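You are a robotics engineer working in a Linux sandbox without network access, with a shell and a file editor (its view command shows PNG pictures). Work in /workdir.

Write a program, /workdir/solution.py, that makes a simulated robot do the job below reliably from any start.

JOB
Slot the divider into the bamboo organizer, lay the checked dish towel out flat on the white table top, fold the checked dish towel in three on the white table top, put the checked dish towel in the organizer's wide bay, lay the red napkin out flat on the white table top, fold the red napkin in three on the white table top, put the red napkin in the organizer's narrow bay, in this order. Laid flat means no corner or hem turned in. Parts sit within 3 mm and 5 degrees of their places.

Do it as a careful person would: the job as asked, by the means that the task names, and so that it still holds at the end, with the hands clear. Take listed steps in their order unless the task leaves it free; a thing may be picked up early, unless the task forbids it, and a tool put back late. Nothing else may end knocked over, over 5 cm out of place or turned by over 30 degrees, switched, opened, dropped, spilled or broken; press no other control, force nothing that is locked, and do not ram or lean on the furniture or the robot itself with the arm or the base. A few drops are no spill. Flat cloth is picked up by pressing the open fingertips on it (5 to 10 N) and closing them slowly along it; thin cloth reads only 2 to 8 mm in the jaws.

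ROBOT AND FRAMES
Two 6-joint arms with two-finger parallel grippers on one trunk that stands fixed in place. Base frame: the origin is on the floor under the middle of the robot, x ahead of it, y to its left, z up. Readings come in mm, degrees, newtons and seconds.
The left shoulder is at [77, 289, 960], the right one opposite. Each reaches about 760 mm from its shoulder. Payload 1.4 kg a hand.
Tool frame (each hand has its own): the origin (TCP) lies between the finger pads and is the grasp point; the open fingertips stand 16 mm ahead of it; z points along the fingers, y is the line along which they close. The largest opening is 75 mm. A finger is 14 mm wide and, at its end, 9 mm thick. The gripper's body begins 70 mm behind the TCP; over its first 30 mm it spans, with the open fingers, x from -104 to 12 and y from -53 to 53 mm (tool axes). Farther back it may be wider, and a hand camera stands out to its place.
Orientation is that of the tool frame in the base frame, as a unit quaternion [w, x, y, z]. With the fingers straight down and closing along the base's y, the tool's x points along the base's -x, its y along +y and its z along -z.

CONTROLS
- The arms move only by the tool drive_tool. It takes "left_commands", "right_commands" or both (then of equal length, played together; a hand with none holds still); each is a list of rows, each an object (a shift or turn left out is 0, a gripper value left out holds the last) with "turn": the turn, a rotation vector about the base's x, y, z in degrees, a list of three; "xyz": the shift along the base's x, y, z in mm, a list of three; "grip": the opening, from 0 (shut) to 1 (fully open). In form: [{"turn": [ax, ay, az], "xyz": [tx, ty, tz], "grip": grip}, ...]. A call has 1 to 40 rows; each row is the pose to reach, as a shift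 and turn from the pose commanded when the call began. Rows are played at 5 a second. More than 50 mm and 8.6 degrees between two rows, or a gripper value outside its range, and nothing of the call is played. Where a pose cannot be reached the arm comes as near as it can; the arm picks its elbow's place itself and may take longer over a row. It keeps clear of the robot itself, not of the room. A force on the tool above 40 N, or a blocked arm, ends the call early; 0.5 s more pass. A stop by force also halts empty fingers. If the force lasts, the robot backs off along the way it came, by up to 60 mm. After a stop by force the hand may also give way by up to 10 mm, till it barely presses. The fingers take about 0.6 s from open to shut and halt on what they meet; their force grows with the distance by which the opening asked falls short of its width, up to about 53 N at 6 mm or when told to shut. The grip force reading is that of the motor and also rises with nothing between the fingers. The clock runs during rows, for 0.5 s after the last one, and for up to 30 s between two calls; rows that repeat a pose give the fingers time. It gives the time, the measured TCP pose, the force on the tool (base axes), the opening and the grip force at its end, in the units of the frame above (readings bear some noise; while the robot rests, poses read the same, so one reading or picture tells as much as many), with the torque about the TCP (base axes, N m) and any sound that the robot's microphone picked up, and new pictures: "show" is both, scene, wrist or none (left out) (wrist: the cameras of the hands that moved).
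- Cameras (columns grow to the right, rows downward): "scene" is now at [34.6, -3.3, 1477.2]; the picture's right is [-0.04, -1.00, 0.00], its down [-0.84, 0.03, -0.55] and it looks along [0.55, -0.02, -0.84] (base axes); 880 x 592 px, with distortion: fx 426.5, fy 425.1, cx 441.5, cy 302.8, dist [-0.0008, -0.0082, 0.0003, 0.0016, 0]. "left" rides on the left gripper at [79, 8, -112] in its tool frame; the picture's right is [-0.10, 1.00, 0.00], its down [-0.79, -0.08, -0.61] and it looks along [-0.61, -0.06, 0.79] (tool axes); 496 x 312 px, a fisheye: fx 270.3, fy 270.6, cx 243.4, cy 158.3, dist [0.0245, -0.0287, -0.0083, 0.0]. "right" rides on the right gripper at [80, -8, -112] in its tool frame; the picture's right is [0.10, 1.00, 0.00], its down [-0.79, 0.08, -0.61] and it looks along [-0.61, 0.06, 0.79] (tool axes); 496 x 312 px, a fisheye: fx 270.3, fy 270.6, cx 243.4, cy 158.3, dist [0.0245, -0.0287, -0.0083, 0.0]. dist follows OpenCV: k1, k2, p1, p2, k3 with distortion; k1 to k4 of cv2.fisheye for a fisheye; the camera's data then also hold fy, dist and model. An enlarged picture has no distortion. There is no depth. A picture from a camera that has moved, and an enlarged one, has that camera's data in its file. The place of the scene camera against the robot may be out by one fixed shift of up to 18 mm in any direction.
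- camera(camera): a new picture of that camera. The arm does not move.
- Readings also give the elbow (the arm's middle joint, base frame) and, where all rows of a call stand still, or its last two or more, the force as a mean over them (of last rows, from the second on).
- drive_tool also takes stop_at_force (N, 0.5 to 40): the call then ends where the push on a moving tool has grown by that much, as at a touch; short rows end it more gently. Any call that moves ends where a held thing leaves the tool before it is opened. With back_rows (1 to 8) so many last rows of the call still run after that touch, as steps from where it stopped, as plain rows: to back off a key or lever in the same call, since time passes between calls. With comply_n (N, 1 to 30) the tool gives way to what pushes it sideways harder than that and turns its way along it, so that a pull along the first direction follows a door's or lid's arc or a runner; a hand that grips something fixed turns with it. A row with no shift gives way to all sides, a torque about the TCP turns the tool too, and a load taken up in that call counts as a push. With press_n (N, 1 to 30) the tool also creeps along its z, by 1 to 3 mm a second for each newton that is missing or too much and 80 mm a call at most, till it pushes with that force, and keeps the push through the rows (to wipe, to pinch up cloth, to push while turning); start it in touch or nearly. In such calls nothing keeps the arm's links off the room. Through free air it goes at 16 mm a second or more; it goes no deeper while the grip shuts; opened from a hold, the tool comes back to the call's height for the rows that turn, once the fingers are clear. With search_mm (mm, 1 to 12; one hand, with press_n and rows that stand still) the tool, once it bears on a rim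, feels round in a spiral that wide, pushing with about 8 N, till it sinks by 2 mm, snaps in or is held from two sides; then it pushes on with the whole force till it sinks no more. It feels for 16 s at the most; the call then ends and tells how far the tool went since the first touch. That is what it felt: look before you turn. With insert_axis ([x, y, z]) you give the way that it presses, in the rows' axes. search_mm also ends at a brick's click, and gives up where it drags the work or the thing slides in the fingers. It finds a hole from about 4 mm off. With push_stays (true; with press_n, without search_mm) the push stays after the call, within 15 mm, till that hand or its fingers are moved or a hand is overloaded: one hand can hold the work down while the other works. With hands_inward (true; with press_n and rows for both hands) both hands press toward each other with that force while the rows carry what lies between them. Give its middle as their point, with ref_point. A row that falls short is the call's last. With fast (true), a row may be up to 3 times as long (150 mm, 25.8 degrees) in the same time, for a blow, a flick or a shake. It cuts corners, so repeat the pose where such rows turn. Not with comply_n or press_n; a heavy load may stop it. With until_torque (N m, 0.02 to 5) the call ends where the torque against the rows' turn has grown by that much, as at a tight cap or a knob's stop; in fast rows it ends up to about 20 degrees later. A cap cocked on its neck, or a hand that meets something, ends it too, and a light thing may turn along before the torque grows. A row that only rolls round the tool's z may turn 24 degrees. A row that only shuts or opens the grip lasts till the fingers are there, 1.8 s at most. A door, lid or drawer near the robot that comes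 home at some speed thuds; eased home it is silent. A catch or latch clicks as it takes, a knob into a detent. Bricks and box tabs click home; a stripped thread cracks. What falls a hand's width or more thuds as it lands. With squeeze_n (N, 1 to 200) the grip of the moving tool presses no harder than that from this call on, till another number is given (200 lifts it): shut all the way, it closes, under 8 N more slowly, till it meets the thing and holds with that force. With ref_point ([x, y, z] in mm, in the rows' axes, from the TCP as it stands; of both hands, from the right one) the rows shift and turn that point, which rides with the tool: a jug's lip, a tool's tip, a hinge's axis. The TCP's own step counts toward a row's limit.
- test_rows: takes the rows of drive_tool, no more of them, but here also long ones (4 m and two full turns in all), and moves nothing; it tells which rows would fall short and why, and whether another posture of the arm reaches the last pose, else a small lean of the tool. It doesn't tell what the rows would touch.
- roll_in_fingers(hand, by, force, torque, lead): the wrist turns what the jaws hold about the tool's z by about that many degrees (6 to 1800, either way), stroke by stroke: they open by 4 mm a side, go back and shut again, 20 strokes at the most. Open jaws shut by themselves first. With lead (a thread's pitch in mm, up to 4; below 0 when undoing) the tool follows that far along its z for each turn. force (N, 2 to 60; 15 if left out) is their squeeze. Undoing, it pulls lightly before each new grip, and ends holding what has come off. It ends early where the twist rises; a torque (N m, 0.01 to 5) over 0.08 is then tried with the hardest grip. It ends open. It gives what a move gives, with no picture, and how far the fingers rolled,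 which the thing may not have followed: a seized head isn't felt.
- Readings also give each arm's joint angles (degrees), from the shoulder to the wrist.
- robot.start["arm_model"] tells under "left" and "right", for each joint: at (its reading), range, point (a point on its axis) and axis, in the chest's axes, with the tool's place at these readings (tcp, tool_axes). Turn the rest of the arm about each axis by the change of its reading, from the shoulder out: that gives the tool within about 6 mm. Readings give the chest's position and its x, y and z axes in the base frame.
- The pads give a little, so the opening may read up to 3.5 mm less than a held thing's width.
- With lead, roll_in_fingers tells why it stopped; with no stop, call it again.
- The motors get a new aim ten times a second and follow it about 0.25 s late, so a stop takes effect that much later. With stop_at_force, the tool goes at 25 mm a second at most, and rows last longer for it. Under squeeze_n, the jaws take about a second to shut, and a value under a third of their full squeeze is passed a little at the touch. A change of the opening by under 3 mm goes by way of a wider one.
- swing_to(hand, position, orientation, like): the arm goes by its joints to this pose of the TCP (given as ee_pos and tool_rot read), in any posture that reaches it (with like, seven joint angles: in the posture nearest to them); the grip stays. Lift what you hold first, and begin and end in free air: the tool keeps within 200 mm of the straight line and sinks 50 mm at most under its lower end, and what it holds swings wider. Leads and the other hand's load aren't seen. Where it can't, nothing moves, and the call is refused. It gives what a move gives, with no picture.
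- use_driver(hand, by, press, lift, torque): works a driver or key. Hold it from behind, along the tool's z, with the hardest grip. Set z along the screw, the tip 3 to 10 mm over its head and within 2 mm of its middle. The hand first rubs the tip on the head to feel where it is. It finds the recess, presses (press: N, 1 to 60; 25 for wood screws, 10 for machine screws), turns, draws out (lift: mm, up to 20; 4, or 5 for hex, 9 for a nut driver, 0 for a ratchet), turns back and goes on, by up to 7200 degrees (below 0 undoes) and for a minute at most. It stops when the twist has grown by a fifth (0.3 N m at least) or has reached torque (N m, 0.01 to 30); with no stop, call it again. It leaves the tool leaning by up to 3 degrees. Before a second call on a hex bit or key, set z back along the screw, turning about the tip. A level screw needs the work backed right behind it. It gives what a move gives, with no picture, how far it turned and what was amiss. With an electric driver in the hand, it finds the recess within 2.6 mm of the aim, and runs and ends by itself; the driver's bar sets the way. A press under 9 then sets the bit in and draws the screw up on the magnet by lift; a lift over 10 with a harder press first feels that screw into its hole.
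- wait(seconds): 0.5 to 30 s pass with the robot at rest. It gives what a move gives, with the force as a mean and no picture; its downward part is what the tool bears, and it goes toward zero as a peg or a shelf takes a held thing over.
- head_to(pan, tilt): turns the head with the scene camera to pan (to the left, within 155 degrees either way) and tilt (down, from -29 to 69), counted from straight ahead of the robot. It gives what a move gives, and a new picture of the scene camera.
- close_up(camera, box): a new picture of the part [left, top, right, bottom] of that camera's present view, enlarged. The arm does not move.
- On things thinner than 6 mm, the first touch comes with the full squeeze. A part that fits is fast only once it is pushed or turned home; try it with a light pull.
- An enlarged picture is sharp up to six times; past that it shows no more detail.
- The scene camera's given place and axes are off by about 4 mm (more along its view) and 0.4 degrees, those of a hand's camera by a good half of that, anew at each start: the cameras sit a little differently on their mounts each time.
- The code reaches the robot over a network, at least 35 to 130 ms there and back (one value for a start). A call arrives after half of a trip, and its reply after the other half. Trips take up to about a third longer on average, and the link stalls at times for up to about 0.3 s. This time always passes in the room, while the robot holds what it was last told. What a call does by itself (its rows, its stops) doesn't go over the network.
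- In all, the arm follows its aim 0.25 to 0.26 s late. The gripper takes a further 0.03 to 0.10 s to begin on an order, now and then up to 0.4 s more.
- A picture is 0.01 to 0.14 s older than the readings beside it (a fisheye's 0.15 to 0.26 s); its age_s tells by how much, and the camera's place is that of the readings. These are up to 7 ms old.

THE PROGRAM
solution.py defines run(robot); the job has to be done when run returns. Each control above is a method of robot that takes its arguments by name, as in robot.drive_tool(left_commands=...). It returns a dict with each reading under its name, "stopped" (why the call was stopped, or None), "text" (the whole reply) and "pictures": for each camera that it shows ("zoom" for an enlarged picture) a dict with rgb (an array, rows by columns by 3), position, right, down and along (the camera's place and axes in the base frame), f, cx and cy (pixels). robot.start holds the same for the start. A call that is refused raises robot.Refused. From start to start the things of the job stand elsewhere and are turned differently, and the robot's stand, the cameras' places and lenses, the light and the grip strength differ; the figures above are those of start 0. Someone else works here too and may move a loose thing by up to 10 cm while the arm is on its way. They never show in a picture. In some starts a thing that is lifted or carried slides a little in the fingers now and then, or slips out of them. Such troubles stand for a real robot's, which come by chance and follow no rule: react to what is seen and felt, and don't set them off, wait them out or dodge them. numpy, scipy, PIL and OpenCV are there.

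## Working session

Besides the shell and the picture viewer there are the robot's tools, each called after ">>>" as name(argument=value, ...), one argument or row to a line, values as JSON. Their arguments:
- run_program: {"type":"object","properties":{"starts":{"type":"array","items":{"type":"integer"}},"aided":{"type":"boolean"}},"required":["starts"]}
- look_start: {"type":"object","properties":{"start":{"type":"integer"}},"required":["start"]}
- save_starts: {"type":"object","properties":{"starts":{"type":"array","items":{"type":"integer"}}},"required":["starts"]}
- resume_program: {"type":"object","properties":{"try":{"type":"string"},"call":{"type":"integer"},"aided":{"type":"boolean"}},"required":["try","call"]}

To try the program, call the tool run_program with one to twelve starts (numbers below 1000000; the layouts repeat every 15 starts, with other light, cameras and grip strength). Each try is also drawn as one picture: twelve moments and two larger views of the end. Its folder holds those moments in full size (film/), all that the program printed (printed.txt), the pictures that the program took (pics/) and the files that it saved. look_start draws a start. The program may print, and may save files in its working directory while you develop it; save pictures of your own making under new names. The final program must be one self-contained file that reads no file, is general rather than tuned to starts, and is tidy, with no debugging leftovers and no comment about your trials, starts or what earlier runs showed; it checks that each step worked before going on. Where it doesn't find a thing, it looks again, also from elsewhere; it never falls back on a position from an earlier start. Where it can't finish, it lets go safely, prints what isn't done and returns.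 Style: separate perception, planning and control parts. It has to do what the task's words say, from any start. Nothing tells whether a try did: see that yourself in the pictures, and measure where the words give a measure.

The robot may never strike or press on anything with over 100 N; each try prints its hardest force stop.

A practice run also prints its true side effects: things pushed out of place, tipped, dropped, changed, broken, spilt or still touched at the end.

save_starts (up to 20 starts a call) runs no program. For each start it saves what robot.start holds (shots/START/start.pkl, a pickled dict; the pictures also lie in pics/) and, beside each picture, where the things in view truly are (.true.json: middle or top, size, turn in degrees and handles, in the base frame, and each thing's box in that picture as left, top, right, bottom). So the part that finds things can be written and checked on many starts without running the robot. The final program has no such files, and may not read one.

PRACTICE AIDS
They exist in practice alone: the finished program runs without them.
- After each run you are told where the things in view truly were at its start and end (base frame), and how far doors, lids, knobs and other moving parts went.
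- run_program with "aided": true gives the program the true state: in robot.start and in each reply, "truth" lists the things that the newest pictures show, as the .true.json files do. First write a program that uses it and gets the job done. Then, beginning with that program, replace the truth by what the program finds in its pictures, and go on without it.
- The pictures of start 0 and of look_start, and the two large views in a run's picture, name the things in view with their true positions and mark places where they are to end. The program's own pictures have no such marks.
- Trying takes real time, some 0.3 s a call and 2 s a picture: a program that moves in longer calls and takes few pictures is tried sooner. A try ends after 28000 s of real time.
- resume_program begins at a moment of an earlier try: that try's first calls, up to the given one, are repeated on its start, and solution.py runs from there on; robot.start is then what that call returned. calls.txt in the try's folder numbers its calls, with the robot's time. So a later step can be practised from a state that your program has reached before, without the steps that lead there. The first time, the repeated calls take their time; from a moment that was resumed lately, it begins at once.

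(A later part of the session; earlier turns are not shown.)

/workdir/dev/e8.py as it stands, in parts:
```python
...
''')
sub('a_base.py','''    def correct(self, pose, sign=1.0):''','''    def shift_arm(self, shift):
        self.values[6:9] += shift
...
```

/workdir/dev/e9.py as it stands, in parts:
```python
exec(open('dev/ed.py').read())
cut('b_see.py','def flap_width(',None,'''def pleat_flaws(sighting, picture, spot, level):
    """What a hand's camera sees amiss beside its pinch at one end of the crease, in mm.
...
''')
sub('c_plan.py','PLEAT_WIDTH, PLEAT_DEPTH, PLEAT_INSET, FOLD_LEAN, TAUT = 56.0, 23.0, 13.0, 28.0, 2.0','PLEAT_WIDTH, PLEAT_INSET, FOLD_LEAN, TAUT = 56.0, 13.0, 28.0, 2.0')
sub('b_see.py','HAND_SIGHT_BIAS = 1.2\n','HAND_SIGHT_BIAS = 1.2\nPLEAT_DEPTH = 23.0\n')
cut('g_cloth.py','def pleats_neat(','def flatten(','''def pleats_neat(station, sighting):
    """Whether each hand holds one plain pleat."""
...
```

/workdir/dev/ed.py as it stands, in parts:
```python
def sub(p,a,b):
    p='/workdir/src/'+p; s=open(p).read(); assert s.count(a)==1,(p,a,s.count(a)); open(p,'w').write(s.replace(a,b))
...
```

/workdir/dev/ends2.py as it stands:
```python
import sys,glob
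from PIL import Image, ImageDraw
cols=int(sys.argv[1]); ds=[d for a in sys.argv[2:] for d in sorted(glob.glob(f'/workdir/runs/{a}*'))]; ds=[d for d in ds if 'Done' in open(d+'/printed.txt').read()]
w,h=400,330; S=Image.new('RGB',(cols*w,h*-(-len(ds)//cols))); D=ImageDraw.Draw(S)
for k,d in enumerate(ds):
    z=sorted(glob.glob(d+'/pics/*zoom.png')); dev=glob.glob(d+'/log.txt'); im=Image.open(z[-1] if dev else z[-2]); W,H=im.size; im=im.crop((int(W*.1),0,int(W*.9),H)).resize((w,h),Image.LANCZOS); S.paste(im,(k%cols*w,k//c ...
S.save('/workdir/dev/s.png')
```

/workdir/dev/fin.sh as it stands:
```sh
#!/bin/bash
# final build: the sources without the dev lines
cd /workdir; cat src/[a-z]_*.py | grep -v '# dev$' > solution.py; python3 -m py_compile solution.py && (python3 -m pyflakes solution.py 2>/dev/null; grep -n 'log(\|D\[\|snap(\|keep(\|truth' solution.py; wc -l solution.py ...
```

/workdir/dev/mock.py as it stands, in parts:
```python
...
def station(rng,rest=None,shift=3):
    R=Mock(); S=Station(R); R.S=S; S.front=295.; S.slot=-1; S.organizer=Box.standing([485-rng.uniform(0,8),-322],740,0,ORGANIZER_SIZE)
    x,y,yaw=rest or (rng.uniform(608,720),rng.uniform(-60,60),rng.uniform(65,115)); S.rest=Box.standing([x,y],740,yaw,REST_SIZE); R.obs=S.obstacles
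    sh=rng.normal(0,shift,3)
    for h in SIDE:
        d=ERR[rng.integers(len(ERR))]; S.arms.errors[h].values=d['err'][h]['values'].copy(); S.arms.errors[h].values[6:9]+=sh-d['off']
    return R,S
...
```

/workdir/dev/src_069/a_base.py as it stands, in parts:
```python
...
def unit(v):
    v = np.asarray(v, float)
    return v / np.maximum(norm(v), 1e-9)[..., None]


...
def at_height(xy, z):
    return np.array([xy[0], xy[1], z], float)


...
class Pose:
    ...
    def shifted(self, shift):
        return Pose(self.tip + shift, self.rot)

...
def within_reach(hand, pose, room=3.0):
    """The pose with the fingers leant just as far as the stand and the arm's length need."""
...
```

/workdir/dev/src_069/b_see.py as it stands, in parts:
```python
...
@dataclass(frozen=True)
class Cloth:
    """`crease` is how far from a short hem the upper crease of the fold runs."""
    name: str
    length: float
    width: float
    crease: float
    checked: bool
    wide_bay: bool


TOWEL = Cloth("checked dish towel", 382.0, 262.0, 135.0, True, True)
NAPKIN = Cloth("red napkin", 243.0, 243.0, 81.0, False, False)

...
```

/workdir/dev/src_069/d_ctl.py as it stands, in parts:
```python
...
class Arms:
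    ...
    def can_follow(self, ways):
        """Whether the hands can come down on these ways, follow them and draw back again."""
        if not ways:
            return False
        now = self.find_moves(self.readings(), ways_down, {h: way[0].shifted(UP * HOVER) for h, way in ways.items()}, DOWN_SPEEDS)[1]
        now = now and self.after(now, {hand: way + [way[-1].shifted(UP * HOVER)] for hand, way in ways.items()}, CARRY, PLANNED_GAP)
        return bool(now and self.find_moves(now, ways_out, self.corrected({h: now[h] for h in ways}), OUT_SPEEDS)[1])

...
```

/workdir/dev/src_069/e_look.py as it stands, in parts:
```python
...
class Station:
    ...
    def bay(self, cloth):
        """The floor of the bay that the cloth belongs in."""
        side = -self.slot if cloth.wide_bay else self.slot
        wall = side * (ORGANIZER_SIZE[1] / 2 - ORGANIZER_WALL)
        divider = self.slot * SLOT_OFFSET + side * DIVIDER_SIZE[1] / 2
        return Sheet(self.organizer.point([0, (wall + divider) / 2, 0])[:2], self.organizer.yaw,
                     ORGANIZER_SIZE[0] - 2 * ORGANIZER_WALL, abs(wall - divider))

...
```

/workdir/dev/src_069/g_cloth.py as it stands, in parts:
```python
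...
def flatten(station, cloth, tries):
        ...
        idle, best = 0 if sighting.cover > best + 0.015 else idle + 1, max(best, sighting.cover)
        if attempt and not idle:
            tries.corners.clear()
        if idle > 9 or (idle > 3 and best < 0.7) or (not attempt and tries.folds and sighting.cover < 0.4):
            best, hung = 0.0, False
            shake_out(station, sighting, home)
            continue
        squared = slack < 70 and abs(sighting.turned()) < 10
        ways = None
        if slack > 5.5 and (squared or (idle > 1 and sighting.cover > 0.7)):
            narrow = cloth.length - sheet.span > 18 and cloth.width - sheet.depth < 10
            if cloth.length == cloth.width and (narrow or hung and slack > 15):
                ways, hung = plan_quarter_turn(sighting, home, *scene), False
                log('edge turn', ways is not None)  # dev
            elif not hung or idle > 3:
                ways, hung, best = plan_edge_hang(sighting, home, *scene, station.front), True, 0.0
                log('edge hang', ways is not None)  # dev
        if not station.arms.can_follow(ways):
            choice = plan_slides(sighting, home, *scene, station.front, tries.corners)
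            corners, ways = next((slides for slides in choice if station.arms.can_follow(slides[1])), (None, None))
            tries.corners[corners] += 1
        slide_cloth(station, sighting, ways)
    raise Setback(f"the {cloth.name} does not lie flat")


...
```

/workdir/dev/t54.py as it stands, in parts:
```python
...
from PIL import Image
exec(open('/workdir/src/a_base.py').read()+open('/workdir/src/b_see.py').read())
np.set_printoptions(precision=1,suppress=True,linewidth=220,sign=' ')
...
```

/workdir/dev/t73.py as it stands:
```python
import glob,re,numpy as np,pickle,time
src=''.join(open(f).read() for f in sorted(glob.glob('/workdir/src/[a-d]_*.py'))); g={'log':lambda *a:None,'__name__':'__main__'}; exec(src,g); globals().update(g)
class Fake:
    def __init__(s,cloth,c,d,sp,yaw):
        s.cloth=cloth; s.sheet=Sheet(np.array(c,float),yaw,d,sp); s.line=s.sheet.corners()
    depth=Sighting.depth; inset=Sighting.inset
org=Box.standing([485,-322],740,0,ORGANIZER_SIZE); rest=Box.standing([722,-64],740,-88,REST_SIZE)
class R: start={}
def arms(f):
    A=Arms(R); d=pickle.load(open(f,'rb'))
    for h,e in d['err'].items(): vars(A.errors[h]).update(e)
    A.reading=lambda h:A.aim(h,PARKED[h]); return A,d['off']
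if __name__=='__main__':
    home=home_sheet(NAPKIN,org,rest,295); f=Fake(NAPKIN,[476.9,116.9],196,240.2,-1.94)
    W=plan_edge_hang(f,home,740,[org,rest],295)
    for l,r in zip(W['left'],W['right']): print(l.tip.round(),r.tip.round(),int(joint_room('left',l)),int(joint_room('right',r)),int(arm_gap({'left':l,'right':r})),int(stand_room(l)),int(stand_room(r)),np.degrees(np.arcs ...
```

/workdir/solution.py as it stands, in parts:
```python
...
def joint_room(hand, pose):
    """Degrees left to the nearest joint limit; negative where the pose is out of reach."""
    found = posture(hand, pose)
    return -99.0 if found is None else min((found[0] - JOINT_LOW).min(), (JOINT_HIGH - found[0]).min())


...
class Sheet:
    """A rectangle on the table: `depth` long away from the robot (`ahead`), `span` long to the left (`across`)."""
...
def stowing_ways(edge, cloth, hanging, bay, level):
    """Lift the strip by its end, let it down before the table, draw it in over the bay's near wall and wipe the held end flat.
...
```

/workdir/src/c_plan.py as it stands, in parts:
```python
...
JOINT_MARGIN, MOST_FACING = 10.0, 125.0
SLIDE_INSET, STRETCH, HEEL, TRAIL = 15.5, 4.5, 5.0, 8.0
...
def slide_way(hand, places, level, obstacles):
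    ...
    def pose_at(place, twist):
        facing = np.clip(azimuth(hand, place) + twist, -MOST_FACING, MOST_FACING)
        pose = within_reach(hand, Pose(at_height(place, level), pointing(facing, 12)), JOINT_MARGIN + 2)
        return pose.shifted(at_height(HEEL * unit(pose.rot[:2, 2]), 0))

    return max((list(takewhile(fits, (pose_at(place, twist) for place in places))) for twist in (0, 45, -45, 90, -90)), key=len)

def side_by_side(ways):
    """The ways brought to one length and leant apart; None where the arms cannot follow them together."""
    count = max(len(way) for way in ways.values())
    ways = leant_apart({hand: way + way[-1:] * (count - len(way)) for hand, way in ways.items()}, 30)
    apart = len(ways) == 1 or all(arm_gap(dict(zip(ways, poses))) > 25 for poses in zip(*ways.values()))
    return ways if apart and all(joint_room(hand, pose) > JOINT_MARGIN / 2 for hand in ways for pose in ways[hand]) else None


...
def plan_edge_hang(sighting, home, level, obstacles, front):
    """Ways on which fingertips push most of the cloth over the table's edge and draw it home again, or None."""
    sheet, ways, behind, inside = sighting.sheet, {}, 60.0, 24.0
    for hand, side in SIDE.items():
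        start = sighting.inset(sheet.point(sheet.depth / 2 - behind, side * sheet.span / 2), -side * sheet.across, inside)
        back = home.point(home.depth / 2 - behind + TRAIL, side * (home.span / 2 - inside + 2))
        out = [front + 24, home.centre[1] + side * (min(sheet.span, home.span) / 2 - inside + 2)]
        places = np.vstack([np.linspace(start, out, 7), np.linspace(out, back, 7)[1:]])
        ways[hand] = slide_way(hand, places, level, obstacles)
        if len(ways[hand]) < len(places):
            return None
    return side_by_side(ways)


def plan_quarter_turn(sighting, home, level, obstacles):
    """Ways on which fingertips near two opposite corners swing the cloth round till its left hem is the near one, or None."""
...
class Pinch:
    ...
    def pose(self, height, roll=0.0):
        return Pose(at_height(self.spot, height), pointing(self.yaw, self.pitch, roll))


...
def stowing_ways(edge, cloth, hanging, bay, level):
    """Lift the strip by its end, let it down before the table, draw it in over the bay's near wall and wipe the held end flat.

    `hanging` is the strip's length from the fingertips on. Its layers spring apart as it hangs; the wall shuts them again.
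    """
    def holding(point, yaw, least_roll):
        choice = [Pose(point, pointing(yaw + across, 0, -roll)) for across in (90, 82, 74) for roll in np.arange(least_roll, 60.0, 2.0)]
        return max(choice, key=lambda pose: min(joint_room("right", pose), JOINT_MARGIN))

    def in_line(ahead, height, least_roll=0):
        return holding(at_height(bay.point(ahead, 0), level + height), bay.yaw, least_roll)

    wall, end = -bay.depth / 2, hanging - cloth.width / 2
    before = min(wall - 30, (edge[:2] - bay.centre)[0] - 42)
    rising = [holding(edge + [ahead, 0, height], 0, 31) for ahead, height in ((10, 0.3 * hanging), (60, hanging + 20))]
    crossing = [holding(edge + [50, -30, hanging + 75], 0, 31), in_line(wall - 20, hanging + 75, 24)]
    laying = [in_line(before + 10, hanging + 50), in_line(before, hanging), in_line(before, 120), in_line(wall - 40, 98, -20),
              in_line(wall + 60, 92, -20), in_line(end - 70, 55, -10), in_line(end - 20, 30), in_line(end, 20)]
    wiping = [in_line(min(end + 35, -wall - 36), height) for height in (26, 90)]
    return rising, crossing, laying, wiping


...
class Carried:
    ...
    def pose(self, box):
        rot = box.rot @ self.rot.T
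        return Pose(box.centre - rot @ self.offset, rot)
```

View /workdir/dev/s.png

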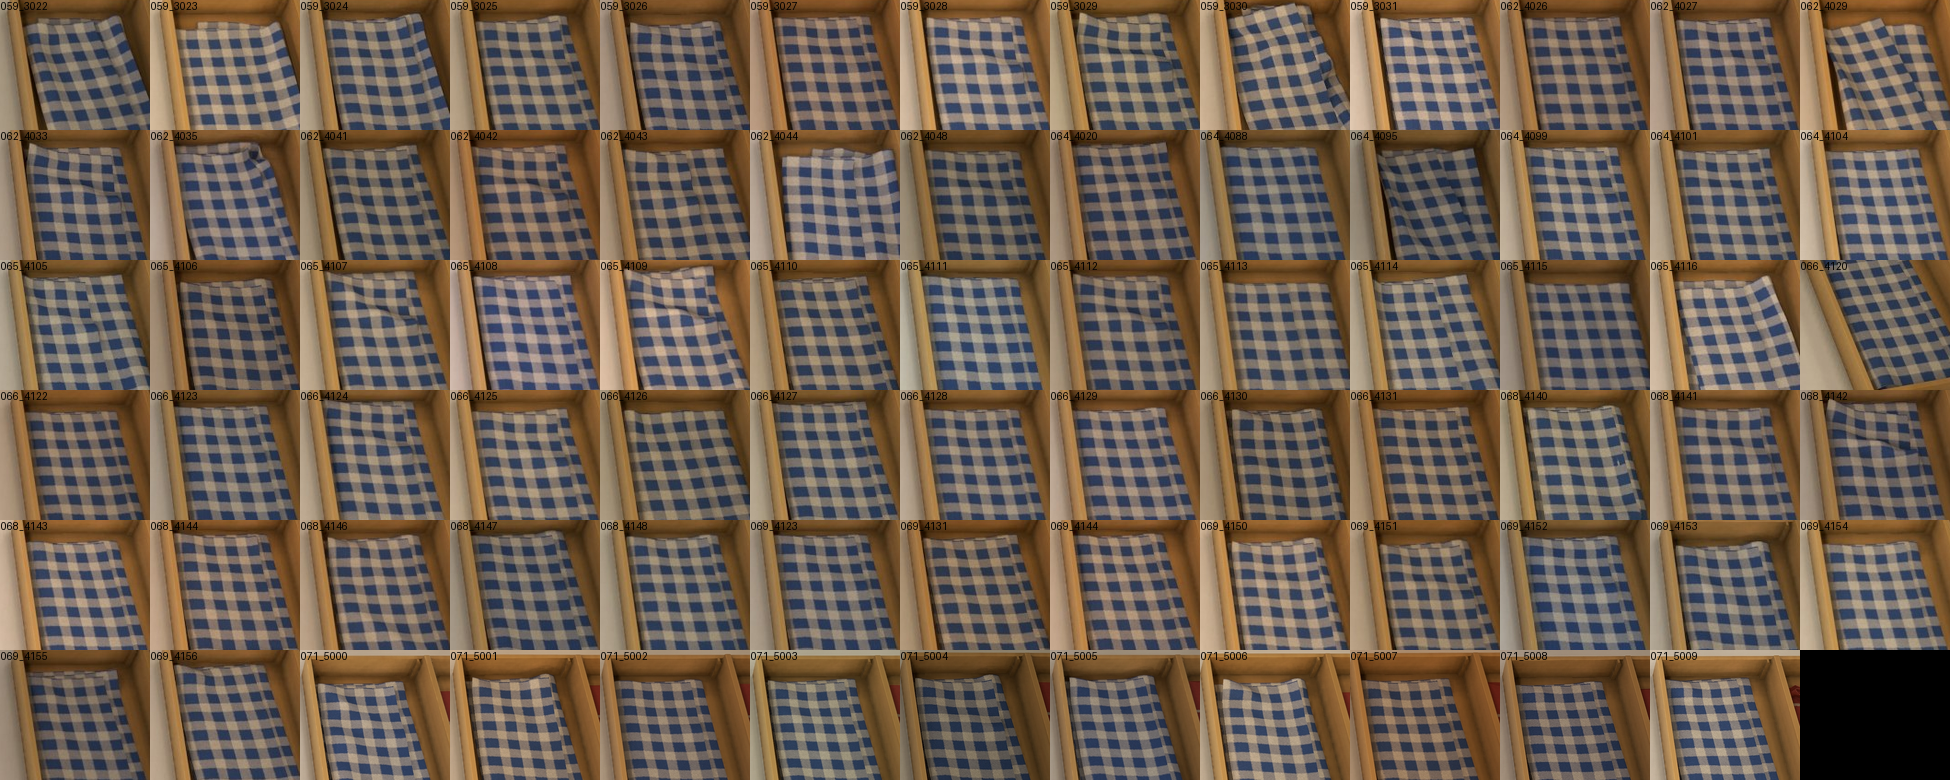

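```bash
cd /workdir; python3 - <<'E'
exec(open('dev/ed.py').read())
sub('a_base.py' if 'class Cloth' in open('src/a_base.py').read() else 'b_see.py','''    """`crease` is how far from a short hem the upper crease of the fold runs."""''','''    """`crease` is how far from a short hem the upper crease of the fold runs.

    `release` is the height from which the folded strip's end is let go: that of a narrow strip stands up, and would be
    crushed lower down.
    """''')
F='a_base.py' if 'class Cloth' in open('src/a_base.py').read() else 'b_see.py'
sub(F,"    crease: float\n","    crease: float\n    release: float\n")
sub(F,"382.0, 262.0, 135.0, True","382.0, 262.0, 135.0, 20.0, True")
sub(F,"243.0, 243.0, 81.0, False","243.0, 243.0, 81.0, 38.0, False")
sub('c_plan.py',"wall, end = -bay.depth / 2, hanging - cloth.width / 2\n","wall, low = -bay.depth / 2, cloth.release\n    end = hanging - cloth.width / 2 - 0.7 * (low - 20)\n")
sub('c_plan.py',"in_line(end - 70, 55, -10), in_line(end - 20, 30), in_line(end, 20)]","in_line(end - 70, 49 + 0.3 * low, -10), in_line(end - 20, low + 10), in_line(end, low)]")
sub('c_plan.py',"wiping = [in_line(min(end + 35, -wall - 36), height) for height in (26, 90)]","wiping = [in_line(min(end + 40, -wall - 46 + low / 2), height) for height in (max(low, 26), 90)]")
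sub('c_plan.py',"        return pose.shifted(at_height(HEEL * unit(pose.rot[:2, 2]), 0))\n","        return within_reach(hand, pose.shifted(at_height(HEEL * unit(pose.rot[:2, 2]), 0)), JOINT_MARGIN + 1)\n")
sub('c_plan.py',"def side_by_side(ways):","def side_by_side(ways, gap=30.0):")
sub('c_plan.py',"for hand, way in ways.items()}, 30)","for hand, way in ways.items()}, gap)")
sub('c_plan.py','''            return None
    return side_by_side(ways)


def plan_quarter_turn''','''            return None
    return side_by_side(ways, 48)


def plan_quarter_turn''')
sub('g_cloth.py','''        ways = None
        if slack > 5.5''','''        ways = None
        if slack > 5.5''')
sub('g_cloth.py','''                ways, hung, best = plan_edge_hang(sighting, home, *scene, station.front), True, 0.0
                log('edge hang', ways is not None)  # dev
''','''                ways = plan_edge_hang(sighting, home, *scene, station.front)
                log('edge hang', station.arms.can_follow(ways))  # dev
                if station.arms.can_follow(ways):
                    hung, best = True, 0.0
''')
E
time python3 dev/t74.py 120; python3 dev/t72.py; python3 dev/t73.py
```

```text
Counter({('red napkin', 'ok'): 90, ('checked dish towel', 'ok'): 30})
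Sheet(centre=array([451., 110.]), yaw=0.0, depth=243.0, span=243.0)
{'left': (13, -11), 'right': (13, 35)} True
{'left': (13, -12), 'right': (13, 37)} True
{'left': (13, -11), 'right': (13, 37)} True
{'left': (13, -10), 'right': (13, 35)} True
{'left': (13, -19), 'right': (13, 35)} True
Sheet(centre=array([451., 110.]), yaw=0.0, depth=243.0, span=243.0)
{'left': (13, -11), 'right': (13, 35)} True
{'left': (13, -12), 'right': (13, 37)} True
{'left': (13, -11), 'right': (13, 37)} True
{'left': (13, -10), 'right': (13, 35)} True
{'left': (13, -19), 'right': (13, 35)} True
[523. 210. 740.] [516.  23. 740.] 47 18 60 223 225 [-5. 13.] [35. 70. 47. 44. 87. -0.]
[490. 209. 740.] [484.  22. 740.] 53 18 50 190 204 [-5. 10.] [36. 69. 47. 50. 87. -0.]
[457. 209. 740.] [451.  21. 740.] 58 35 49 158 174 [-6. 11.] [38. 61. 63. 42. 88. -0.]
[423. 208. 740.] [419.  20. 740.] 63 51 60 125 144 [-9. 14.] [40. 53. 79. 32. 85. -1.]
[390. 208. 740.] [387.  18. 740.] 54 57 59 92 115 [-9. 14.] [42. 48. 89. 27. 85. -1.]
[357. 207. 740.] [355.  17. 740.] 45 61 57 60 87 [-9. 15.] [45. 44. 97. 23. 86. -1.]
[324. 206. 740.] [322.  16. 740.] 37 65 56 28 59 [-10.  15.] [ 49.  40. 105.  19.  86.  -1.]
[357. 207. 740.] [356.  15. 740.] 46 61 59 61 88 [-9. 15.] [45. 44. 98. 23. 86. -1.]
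[391. 207. 740.] [390.  15. 740.] 54 57 61 93 118 [-9. 14.] [42. 48. 89. 27. 85. -1.]
[425. 208. 740.] [424.  14. 740.] 63 47 52 126 148 [-6. 11.] [40. 55. 75. 36. 88. -0.]
[458. 208. 740.] [457.  14. 740.] 58 35 54 159 179 [-6. 10.] [37. 61. 63. 42. 87. -0.]
[492. 208. 740.] [491.  14. 740.] 53 22 59 192 207 [-5. 11.] [35. 67. 51. 47. 87. -0.]
[525. 209. 740.] [525.  13. 740.] 46 22 70 226 230 [-5. 14.] [33. 68. 50. 40. 87.  0.]
real	0m24.914s
user	0m24.926s
sys	0m0.068s
```

```bash
cd /workdir; dev/fin.sh; python3 - <<'E'
import solution as s, numpy as np
for c,y,w in ((s.NAPKIN,-406,115.),(s.TOWEL,-260,161.)):
    W=s.stowing_ways(np.array([295.,60,740]),c,c.width-21,s.Sheet(np.array([485.,y]),0.,300.,w),740)
    print([[(p.tip.round().astype(int).tolist(),int(np.degrees(np.arcsin(p.rot[0,2]))),int(s.joint_room('right',p))) for p in w[-4:]] for w in W[2:]])
E
```

```text
336:        logs = np.log(self.rgb + 4)
860:    high = all(pose.tip[2] > PARKED[hand].tip[2] - 100 for hand, pose in poses.items())
861:    return ({hand: ways[hand] + [PARKED[hand]] for hand in poses}
1373:            return {hand: self.pose(hand) for hand in SIDE if norm(self.pose(hand).tip - PARKED[hand].tip) > 40}
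1391:        goal = self.aim(hand, PARKED[hand])
2089 solution.py
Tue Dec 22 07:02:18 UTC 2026
[[([395, -406, 832], -18, 11), ([503, -406, 800], -8, 12), ([553, -406, 788], 0, 18), ([573, -406, 778], 0, 12)], [([608, -406, 778], 8, 13), ([608, -406, 830], 10, 12)]]
[[([395, -260, 832], -18, 10), ([525, -260, 795], -6, 10), ([575, -260, 770], 2, 16), ([595, -260, 760], 6, 16)], [([599, -260, 766], 6, 12), ([599, -260, 830], 10, 17)]]
```

>>> run_program(
  starts=[5010,5011,5012,5013,5014,5015,5016,5017,5018,5019,5021,5024],
)

```text
start 5010: the program ran to its end; ended at 429 s after 266 calls; force stops 0; side effects: none; picture: runs/073_start5010/film.png
truly, at the start (base frame, mm): bamboo divider middle [633.0, 25.0, 772.0], turned -69.0 degrees; checked dish towel middle [470.0, 49.0, 759.0]; white table top top [635.0, -22.0, 740.0], turned 90.0 degrees; organizer's wide bay top [485.0, -261.0, 744.0], turned 0.0 degrees; red napkin middle [466.0, 353.0, 762.0]; organizer's narrow bay top [485.0, -407.0, 744.0], turned 0.0 degrees; bamboo organizer middle [485.0, -322.0, 762.0], turned 0.0 degrees; slotted rest middle [633.0, 25.0, 751.0], turned -69.0 degrees
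truly, at the end (base frame, mm): bamboo divider middle [484.0, -345.0, 771.0], turned 180.0 degrees; checked dish towel middle [482.0, -256.0, 747.0]; white table top top [635.0, -22.0, 740.0], turned 90.0 degrees; organizer's wide bay top [485.0, -261.0, 744.0], turned 0.0 degrees; red napkin middle [494.0, -407.0, 746.0]; organizer's narrow bay top [484.0, -407.0, 744.0], turned 0.0 degrees; bamboo organizer middle [485.0, -322.0, 762.0], turned 0.0 degrees
Done: the divider is in its slot, and both cloths lie folded in their bays.

start 5011: the program ran to its end; ended at 437 s after 279 calls; force stops 0; side effects: none; picture: runs/073_start5011/film.png
truly, at the start (base frame, mm): bamboo divider middle [677.0, 41.0, 772.0], turned -92.0 degrees; checked dish towel middle [470.0, 49.0, 759.0]; white table top top [635.0, -22.0, 740.0], turned 90.0 degrees; organizer's wide bay top [485.0, -261.0, 744.0], turned 0.0 degrees; red napkin middle [466.0, 353.0, 762.0]; organizer's narrow bay top [485.0, -407.0, 744.0], turned 0.0 degrees; bamboo organizer middle [485.0, -322.0, 762.0], turned 0.0 degrees
truly, at the end (base frame, mm): bamboo divider middle [484.0, -345.0, 771.0], turned 180.0 degrees; checked dish towel middle [492.0, -257.0, 747.0]; white table top top [635.0, -22.0, 740.0], turned 90.0 degrees; organizer's wide bay top [485.0, -261.0, 744.0], turned 0.0 degrees; red napkin middle [497.0, -407.0, 746.0]; organizer's narrow bay top [484.0, -407.0, 744.0], turned 0.0 degrees; bamboo organizer middle [485.0, -322.0, 762.0], turned 0.0 degrees
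Done: the divider is in its slot, and both cloths lie folded in their bays.

start 5012: the program ran to its end; ended at 525 s after 315 calls; force stops 0; side effects: none; picture: runs/073_start5012/film.png
truly, at the start (base frame, mm): bamboo divider middle [674.0, 7.0, 772.0], turned -107.0 degrees; checked dish towel middle [470.0, 50.0, 759.0]; white table top top [635.0, -22.0, 740.0], turned 90.0 degrees; organizer's wide bay top [485.0, -260.0, 744.0], turned 0.0 degrees; red napkin middle [466.0, 354.0, 762.0]; organizer's narrow bay top [485.0, -406.0, 744.0], turned 0.0 degrees; bamboo organizer middle [485.0, -322.0, 762.0], turned 0.0 degrees; slotted rest middle [674.0, 7.0, 751.0], turned -107.0 degrees
truly, at the end (base frame, mm): bamboo divider middle [484.0, -345.0, 771.0], turned 180.0 degrees; checked dish towel middle [495.0, -252.0, 747.0]; white table top top [635.0, -22.0, 740.0], turned 90.0 degrees; organizer's wide bay top [484.0, -260.0, 744.0], turned 0.0 degrees; red napkin middle [495.0, -411.0, 746.0]; organizer's narrow bay top [484.0, -406.0, 744.0], turned 0.0 degrees; bamboo organizer middle [484.0, -322.0, 762.0], turned 0.0 degrees
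Done: the divider is in its slot, and both cloths lie folded in their bays.

start 5013: the program ran to its end; ended at 449 s after 291 calls; force stops 0; side effects: none; picture: runs/073_start5013/film.png
truly, at the start (base frame, mm): bamboo divider middle [653.0, 2.0, 772.0], turned -86.0 degrees; checked dish towel middle [470.0, 50.0, 759.0]; white table top top [635.0, -22.0, 740.0], turned 90.0 degrees; organizer's wide bay top [485.0, -260.0, 744.0], turned 0.0 degrees; red napkin middle [466.0, 354.0, 762.0]; organizer's narrow bay top [485.0, -406.0, 744.0], turned 0.0 degrees; bamboo organizer middle [485.0, -322.0, 762.0], turned 0.0 degrees; slotted rest middle [653.0, 2.0, 751.0], turned -86.0 degrees
truly, at the end (base frame, mm): bamboo divider middle [485.0, -345.0, 771.0], turned -180.0 degrees; checked dish towel middle [484.0, -254.0, 747.0]; white table top top [635.0, -22.0, 740.0], turned 90.0 degrees; organizer's wide bay top [485.0, -260.0, 744.0], turned 0.0 degrees; red napkin middle [491.0, -401.0, 746.0]; organizer's narrow bay top [485.0, -406.0, 744.0], turned 0.0 degrees; bamboo organizer middle [485.0, -322.0, 762.0], turned 0.0 degrees
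Done: the divider is in its slot, and both cloths lie folded in their bays.

start 5014: the program ran to its end; ended at 467 s after 296 calls; force stops 0; side effects: none; picture: runs/073_start5014/film.png
truly, at the start (base frame, mm): bamboo divider middle [625.0, 5.0, 772.0], turned -87.0 degrees; checked dish towel middle [470.0, 50.0, 759.0]; white table top top [635.0, -22.0, 740.0], turned 90.0 degrees; organizer's wide bay top [485.0, -260.0, 744.0], turned 0.0 degrees; red napkin middle [466.0, 354.0, 762.0]; organizer's narrow bay top [485.0, -406.0, 744.0], turned 0.0 degrees; bamboo organizer middle [485.0, -322.0, 762.0], turned 0.0 degrees; slotted rest middle [625.0, 5.0, 751.0], turned -87.0 degrees
truly, at the end (base frame, mm): bamboo divider middle [484.0, -345.0, 771.0], turned -180.0 degrees; checked dish towel middle [487.0, -259.0, 748.0]; white table top top [635.0, -22.0, 740.0], turned 90.0 degrees; organizer's wide bay top [484.0, -260.0, 744.0], turned 0.0 degrees; red napkin middle [497.0, -408.0, 746.0]; organizer's narrow bay top [484.0, -406.0, 744.0], turned 0.0 degrees; bamboo organizer middle [484.0, -322.0, 762.0], turned 0.0 degrees
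Done: the divider is in its slot, and both cloths lie folded in their bays.

start 5015: the program ran to its end; ended at 650 s after 399 calls; force stops 0; side effects: none; picture: runs/073_start5015/film.png
truly, at the start (base frame, mm): bamboo divider middle [650.0, 34.0, 772.0], turned -70.0 degrees; checked dish towel middle [470.0, 49.0, 759.0]; white table top top [635.0, -22.0, 740.0], turned 90.0 degrees; organizer's wide bay top [485.0, -261.0, 744.0], turned 0.0 degrees; red napkin middle [466.0, 353.0, 762.0]; organizer's narrow bay top [485.0, -407.0, 744.0], turned 0.0 degrees; bamboo organizer middle [485.0, -322.0, 762.0], turned 0.0 degrees; slotted rest middle [650.0, 34.0, 751.0], turned -70.0 degrees
truly, at the end (base frame, mm): bamboo divider middle [484.0, -344.0, 771.0], turned 180.0 degrees; checked dish towel middle [487.0, -261.0, 747.0]; white table top top [635.0, -22.0, 740.0], turned 90.0 degrees; organizer's wide bay top [485.0, -261.0, 744.0], turned 0.0 degrees; red napkin middle [486.0, -408.0, 748.0]; organizer's narrow bay top [485.0, -407.0, 744.0], turned 0.0 degrees; bamboo organizer middle [485.0, -322.0, 762.0], turned 0.0 degrees
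Done: the divider is in its slot, and both cloths lie folded in their bays.

start 5016: the program ran to its end; ended at 468 s after 303 calls; force stops 0; side effects: none; picture: runs/073_start5016/film.png
truly, at the start (base frame, mm): bamboo divider middle [610.0, 18.0, 772.0], turned -91.0 degrees; checked dish towel middle [470.0, 49.0, 759.0]; white table top top [635.0, -22.0, 740.0], turned 90.0 degrees; organizer's wide bay top [485.0, -261.0, 744.0], turned 0.0 degrees; red napkin middle [466.0, 353.0, 762.0]; organizer's narrow bay top [485.0, -407.0, 744.0], turned 0.0 degrees; bamboo organizer middle [485.0, -322.0, 762.0], turned 0.0 degrees; slotted rest middle [610.0, 18.0, 751.0], turned -91.0 degrees
truly, at the end (base frame, mm): bamboo divider middle [484.0, -345.0, 771.0], turned -180.0 degrees; checked dish towel middle [485.0, -257.0, 747.0]; white table top top [635.0, -22.0, 740.0], turned 90.0 degrees; organizer's wide bay top [484.0, -261.0, 744.0], turned 0.0 degrees; red napkin middle [493.0, -407.0, 746.0]; organizer's narrow bay top [484.0, -407.0, 744.0], turned 0.0 degrees; bamboo organizer middle [484.0, -322.0, 762.0], turned 0.0 degrees
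Done: the divider is in its slot, and both cloths lie folded in their bays.

start 5017: the program ran to its end; ended at 451 s after 277 calls; force stops 1, the hardest at 40 N; side effects: none; picture: runs/073_start5017/film.png
truly, at the start (base frame, mm): bamboo divider middle [704.0, -12.0, 772.0], turned -117.0 degrees; checked dish towel middle [470.0, 49.0, 759.0]; white table top top [635.0, -22.0, 740.0], turned 90.0 degrees; organizer's wide bay top [485.0, -261.0, 744.0], turned 0.0 degrees; red napkin middle [466.0, 353.0, 762.0]; organizer's narrow bay top [485.0, -407.0, 744.0], turned 0.0 degrees; bamboo organizer middle [485.0, -322.0, 762.0], turned 0.0 degrees
truly, at the end (base frame, mm): bamboo divider middle [484.0, -345.0, 771.0], turned -180.0 degrees; checked dish towel middle [483.0, -255.0, 747.0]; white table top top [635.0, -22.0, 740.0], turned 90.0 degrees; organizer's wide bay top [484.0, -261.0, 744.0], turned 0.0 degrees; red napkin middle [481.0, -407.0, 746.0]; organizer's narrow bay top [484.0, -407.0, 744.0], turned 0.0 degrees; bamboo organizer middle [484.0, -322.0, 762.0], turned 0.0 degrees
Done: the divider is in its slot, and both cloths lie folded in their bays.

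start 5018: the program ran to its end; ended at 200 s after 124 calls; force stops 0; side effects: none; picture: runs/073_start5018/film.png
truly, at the start (base frame, mm): bamboo divider middle [615.0, 18.0, 772.0], turned -88.0 degrees; checked dish towel middle [470.0, 49.0, 759.0]; white table top top [635.0, -22.0, 740.0], turned 90.0 degrees; organizer's wide bay top [485.0, -261.0, 744.0], turned 0.0 degrees; red napkin middle [466.0, 353.0, 762.0]; organizer's narrow bay top [485.0, -407.0, 744.0], turned 0.0 degrees; bamboo organizer middle [485.0, -322.0, 762.0], turned 0.0 degrees; slotted rest middle [615.0, 18.0, 751.0], turned -88.0 degrees
truly, at the end (base frame, mm): bamboo divider middle [648.0, -24.0, 747.0], turned -93.0 degrees; checked dish towel middle [470.0, 49.0, 759.0]; white table top top [635.0, -22.0, 740.0], turned 90.0 degrees; organizer's wide bay top [485.0, -261.0, 744.0], turned 0.0 degrees; red napkin middle [466.0, 353.0, 762.0]; organizer's narrow bay top [485.0, -407.0, 744.0], turned 0.0 degrees; bamboo organizer middle [485.0, -322.0, 762.0], turned 0.0 degrees
Stopped, as the fingers do not shut well on the divider.
Not done: slot the divider, lay the checked dish towel flat, fold the checked dish towel in three, lay the checked dish towel neatly in its bay, lay the red napkin flat, fold the red napkin in three, lay the red napkin neatly in its bay.

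start 5019: the program ran to its end; ended at 503 s after 328 calls; force stops 0; side effects: none; picture: runs/073_start5019/film.png
truly, at the start (base frame, mm): bamboo divider middle [628.0, 69.0, 772.0], turned -102.0 degrees; checked dish towel middle [470.0, 50.0, 759.0]; white table top top [635.0, -22.0, 740.0], turned 90.0 degrees; organizer's wide bay top [485.0, -260.0, 744.0], turned 0.0 degrees; red napkin middle [466.0, 354.0, 762.0]; organizer's narrow bay top [485.0, -406.0, 744.0], turned 0.0 degrees; bamboo organizer middle [485.0, -322.0, 762.0], turned 0.0 degrees; slotted rest middle [628.0, 69.0, 751.0], turned -102.0 degrees
truly, at the end (base frame, mm): bamboo divider middle [485.0, -345.0, 771.0], turned 180.0 degrees; checked dish towel middle [484.0, -263.0, 748.0]; white table top top [635.0, -22.0, 740.0], turned 90.0 degrees; organizer's wide bay top [485.0, -260.0, 744.0], turned 0.0 degrees; red napkin middle [492.0, -409.0, 746.0]; organizer's narrow bay top [485.0, -406.0, 744.0], turned 0.0 degrees; bamboo organizer middle [485.0, -322.0, 762.0], turned 0.0 degrees
Done: the divider is in its slot, and both cloths lie folded in their bays.

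start 5021: the program ran to its end; ended at 482 s after 309 calls; force stops 0; side effects: none; picture: runs/073_start5021/film.png
truly, at the start (base frame, mm): bamboo divider middle [722.0, -64.0, 772.0], turned -88.0 degrees; checked dish towel middle [470.0, 49.0, 759.0]; white table top top [635.0, -22.0, 740.0], turned 90.0 degrees; organizer's wide bay top [485.0, -261.0, 744.0], turned 0.0 degrees; red napkin middle [466.0, 353.0, 762.0]; organizer's narrow bay top [485.0, -407.0, 744.0], turned 0.0 degrees; bamboo organizer middle [485.0, -322.0, 762.0], turned 0.0 degrees
truly, at the end (base frame, mm): bamboo divider middle [484.0, -345.0, 771.0], turned -180.0 degrees; checked dish towel middle [483.0, -255.0, 747.0]; white table top top [635.0, -22.0, 740.0], turned 90.0 degrees; organizer's wide bay top [485.0, -261.0, 744.0], turned 0.0 degrees; red napkin middle [490.0, -409.0, 746.0]; organizer's narrow bay top [485.0, -407.0, 744.0], turned 0.0 degrees; bamboo organizer middle [485.0, -322.0, 762.0], turned 0.0 degrees
Done: the divider is in its slot, and both cloths lie folded in their bays.

start 5024: the program ran to its end; ended at 521 s after 333 calls; force stops 0; side effects: none; picture: runs/073_start5024/film.png
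truly, at the start (base frame, mm): bamboo divider middle [673.0, -45.0, 772.0], turned -90.0 degrees; checked dish towel middle [470.0, 50.0, 759.0]; white table top top [635.0, -22.0, 740.0], turned 90.0 degrees; organizer's wide bay top [485.0, -260.0, 744.0], turned 0.0 degrees; red napkin middle [466.0, 354.0, 762.0]; organizer's narrow bay top [485.0, -406.0, 744.0], turned 0.0 degrees; bamboo organizer middle [485.0, -322.0, 762.0], turned 0.0 degrees; slotted rest middle [673.0, -45.0, 751.0], turned -90.0 degrees
truly, at the end (base frame, mm): bamboo divider middle [485.0, -345.0, 771.0], turned -180.0 degrees; checked dish towel middle [496.0, -254.0, 747.0]; white table top top [635.0, -22.0, 740.0], turned 90.0 degrees; organizer's wide bay top [485.0, -260.0, 744.0], turned 0.0 degrees; red napkin middle [485.0, -412.0, 746.0]; organizer's narrow bay top [485.0, -406.0, 744.0], turned 0.0 degrees; bamboo organizer middle [485.0, -322.0, 762.0], turned 0.0 degrees
Done: the divider is in its slot, and both cloths lie folded in their bays.
```

```bash
cd /workdir; cp solution.py dev/solution_073.py; rm -rf dev/src_073; cp -r src dev/src_073; cmp solution.py runs/073_start5010/solution.py && echo same; python3 dev/ends2.py 4 073_; cp dev/s.png dev/s1.png; sed -n '48,124p' runs/073_start5018/calls.txt | awk '{printf "%s:%s:%s ",$1,$2,substr($4,1,5)}'; echo; ls runs/073_start5018/pics | grep png | tail -n 32 | tr '\n' ' '
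```

```text
same
48:61.9:camer 49:62.1:close 50:62.3:camer 51:62.6:close 52:68.4:drive 53:68.5:camer 54:68.7:close 55:71.3:drive 56:72.4:drive 57:74.3:drive 58:75.5:drive 59:82.4:drive 60:85.9:drive 61:91.1:drive 62:91.2:camer 63:91.5:close 64:97.1:drive 65:97.2:camer 66:97.4:close 67:100.0:drive 68:101.0:drive 69:102.8:drive 70:104.1:drive 71:106.2:drive 72:107.7:drive 73:109.0:drive 74:111.0:drive 75:112.3:drive 76:113.6:drive 77:115.7:drive 78:117.3:drive 79:118.6:drive 80:120.5:drive 81:121.7:drive 82:126.7:drive 83:126.8:camer 84:127.0:close 85:132.6:drive 86:132.8:camer 87:133.0:close 88:135.6:drive 89:136.8:drive 90:138.7:drive 91:140.2:drive 92:142.4:drive 93:143.7:drive 94:145.1:drive 95:146.9:drive 96:148.6:drive 97:150.1:drive 98:151.9:drive 99:153.6:drive 100:154.9:drive 101:157.2:drive 102:158.4:drive 103:163.4:drive 104:163.5:camer 105:163.8:close 106:169.4:drive 107:169.5:camer 108:169.8:close 109:172.3:drive 110:173.3:drive 111:175.2:drive 112:176.5:drive 113:178.4:drive 114:180.1:drive 115:181.6:drive 116:183.8:drive 117:185.1:drive 118:186.4:drive 119:188.8:drive 120:190.1:drive 121:191.3:drive 122:193.2:drive 123:194.5:drive 124:199.4:drive 
009_right.png 013_right.png 016_right.png 020_right.png 028_scene.png 029_scene.png 030_zoom.png 031_scene.png 032_zoom.png 036_left.png 039_left.png 043_left.png 046_left.png 055_scene.png 056_scene.png 057_zoom.png 058_scene.png 059_zoom.png 062_scene.png 063_zoom.png 074_scene.png 075_zoom.png 078_scene.png 079_zoom.png 100_scene.png 101_zoom.png 103_scene.png 104_zoom.png 124_scene.png 125_zoom.png 127_scene.png 128_zoom.png 
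```

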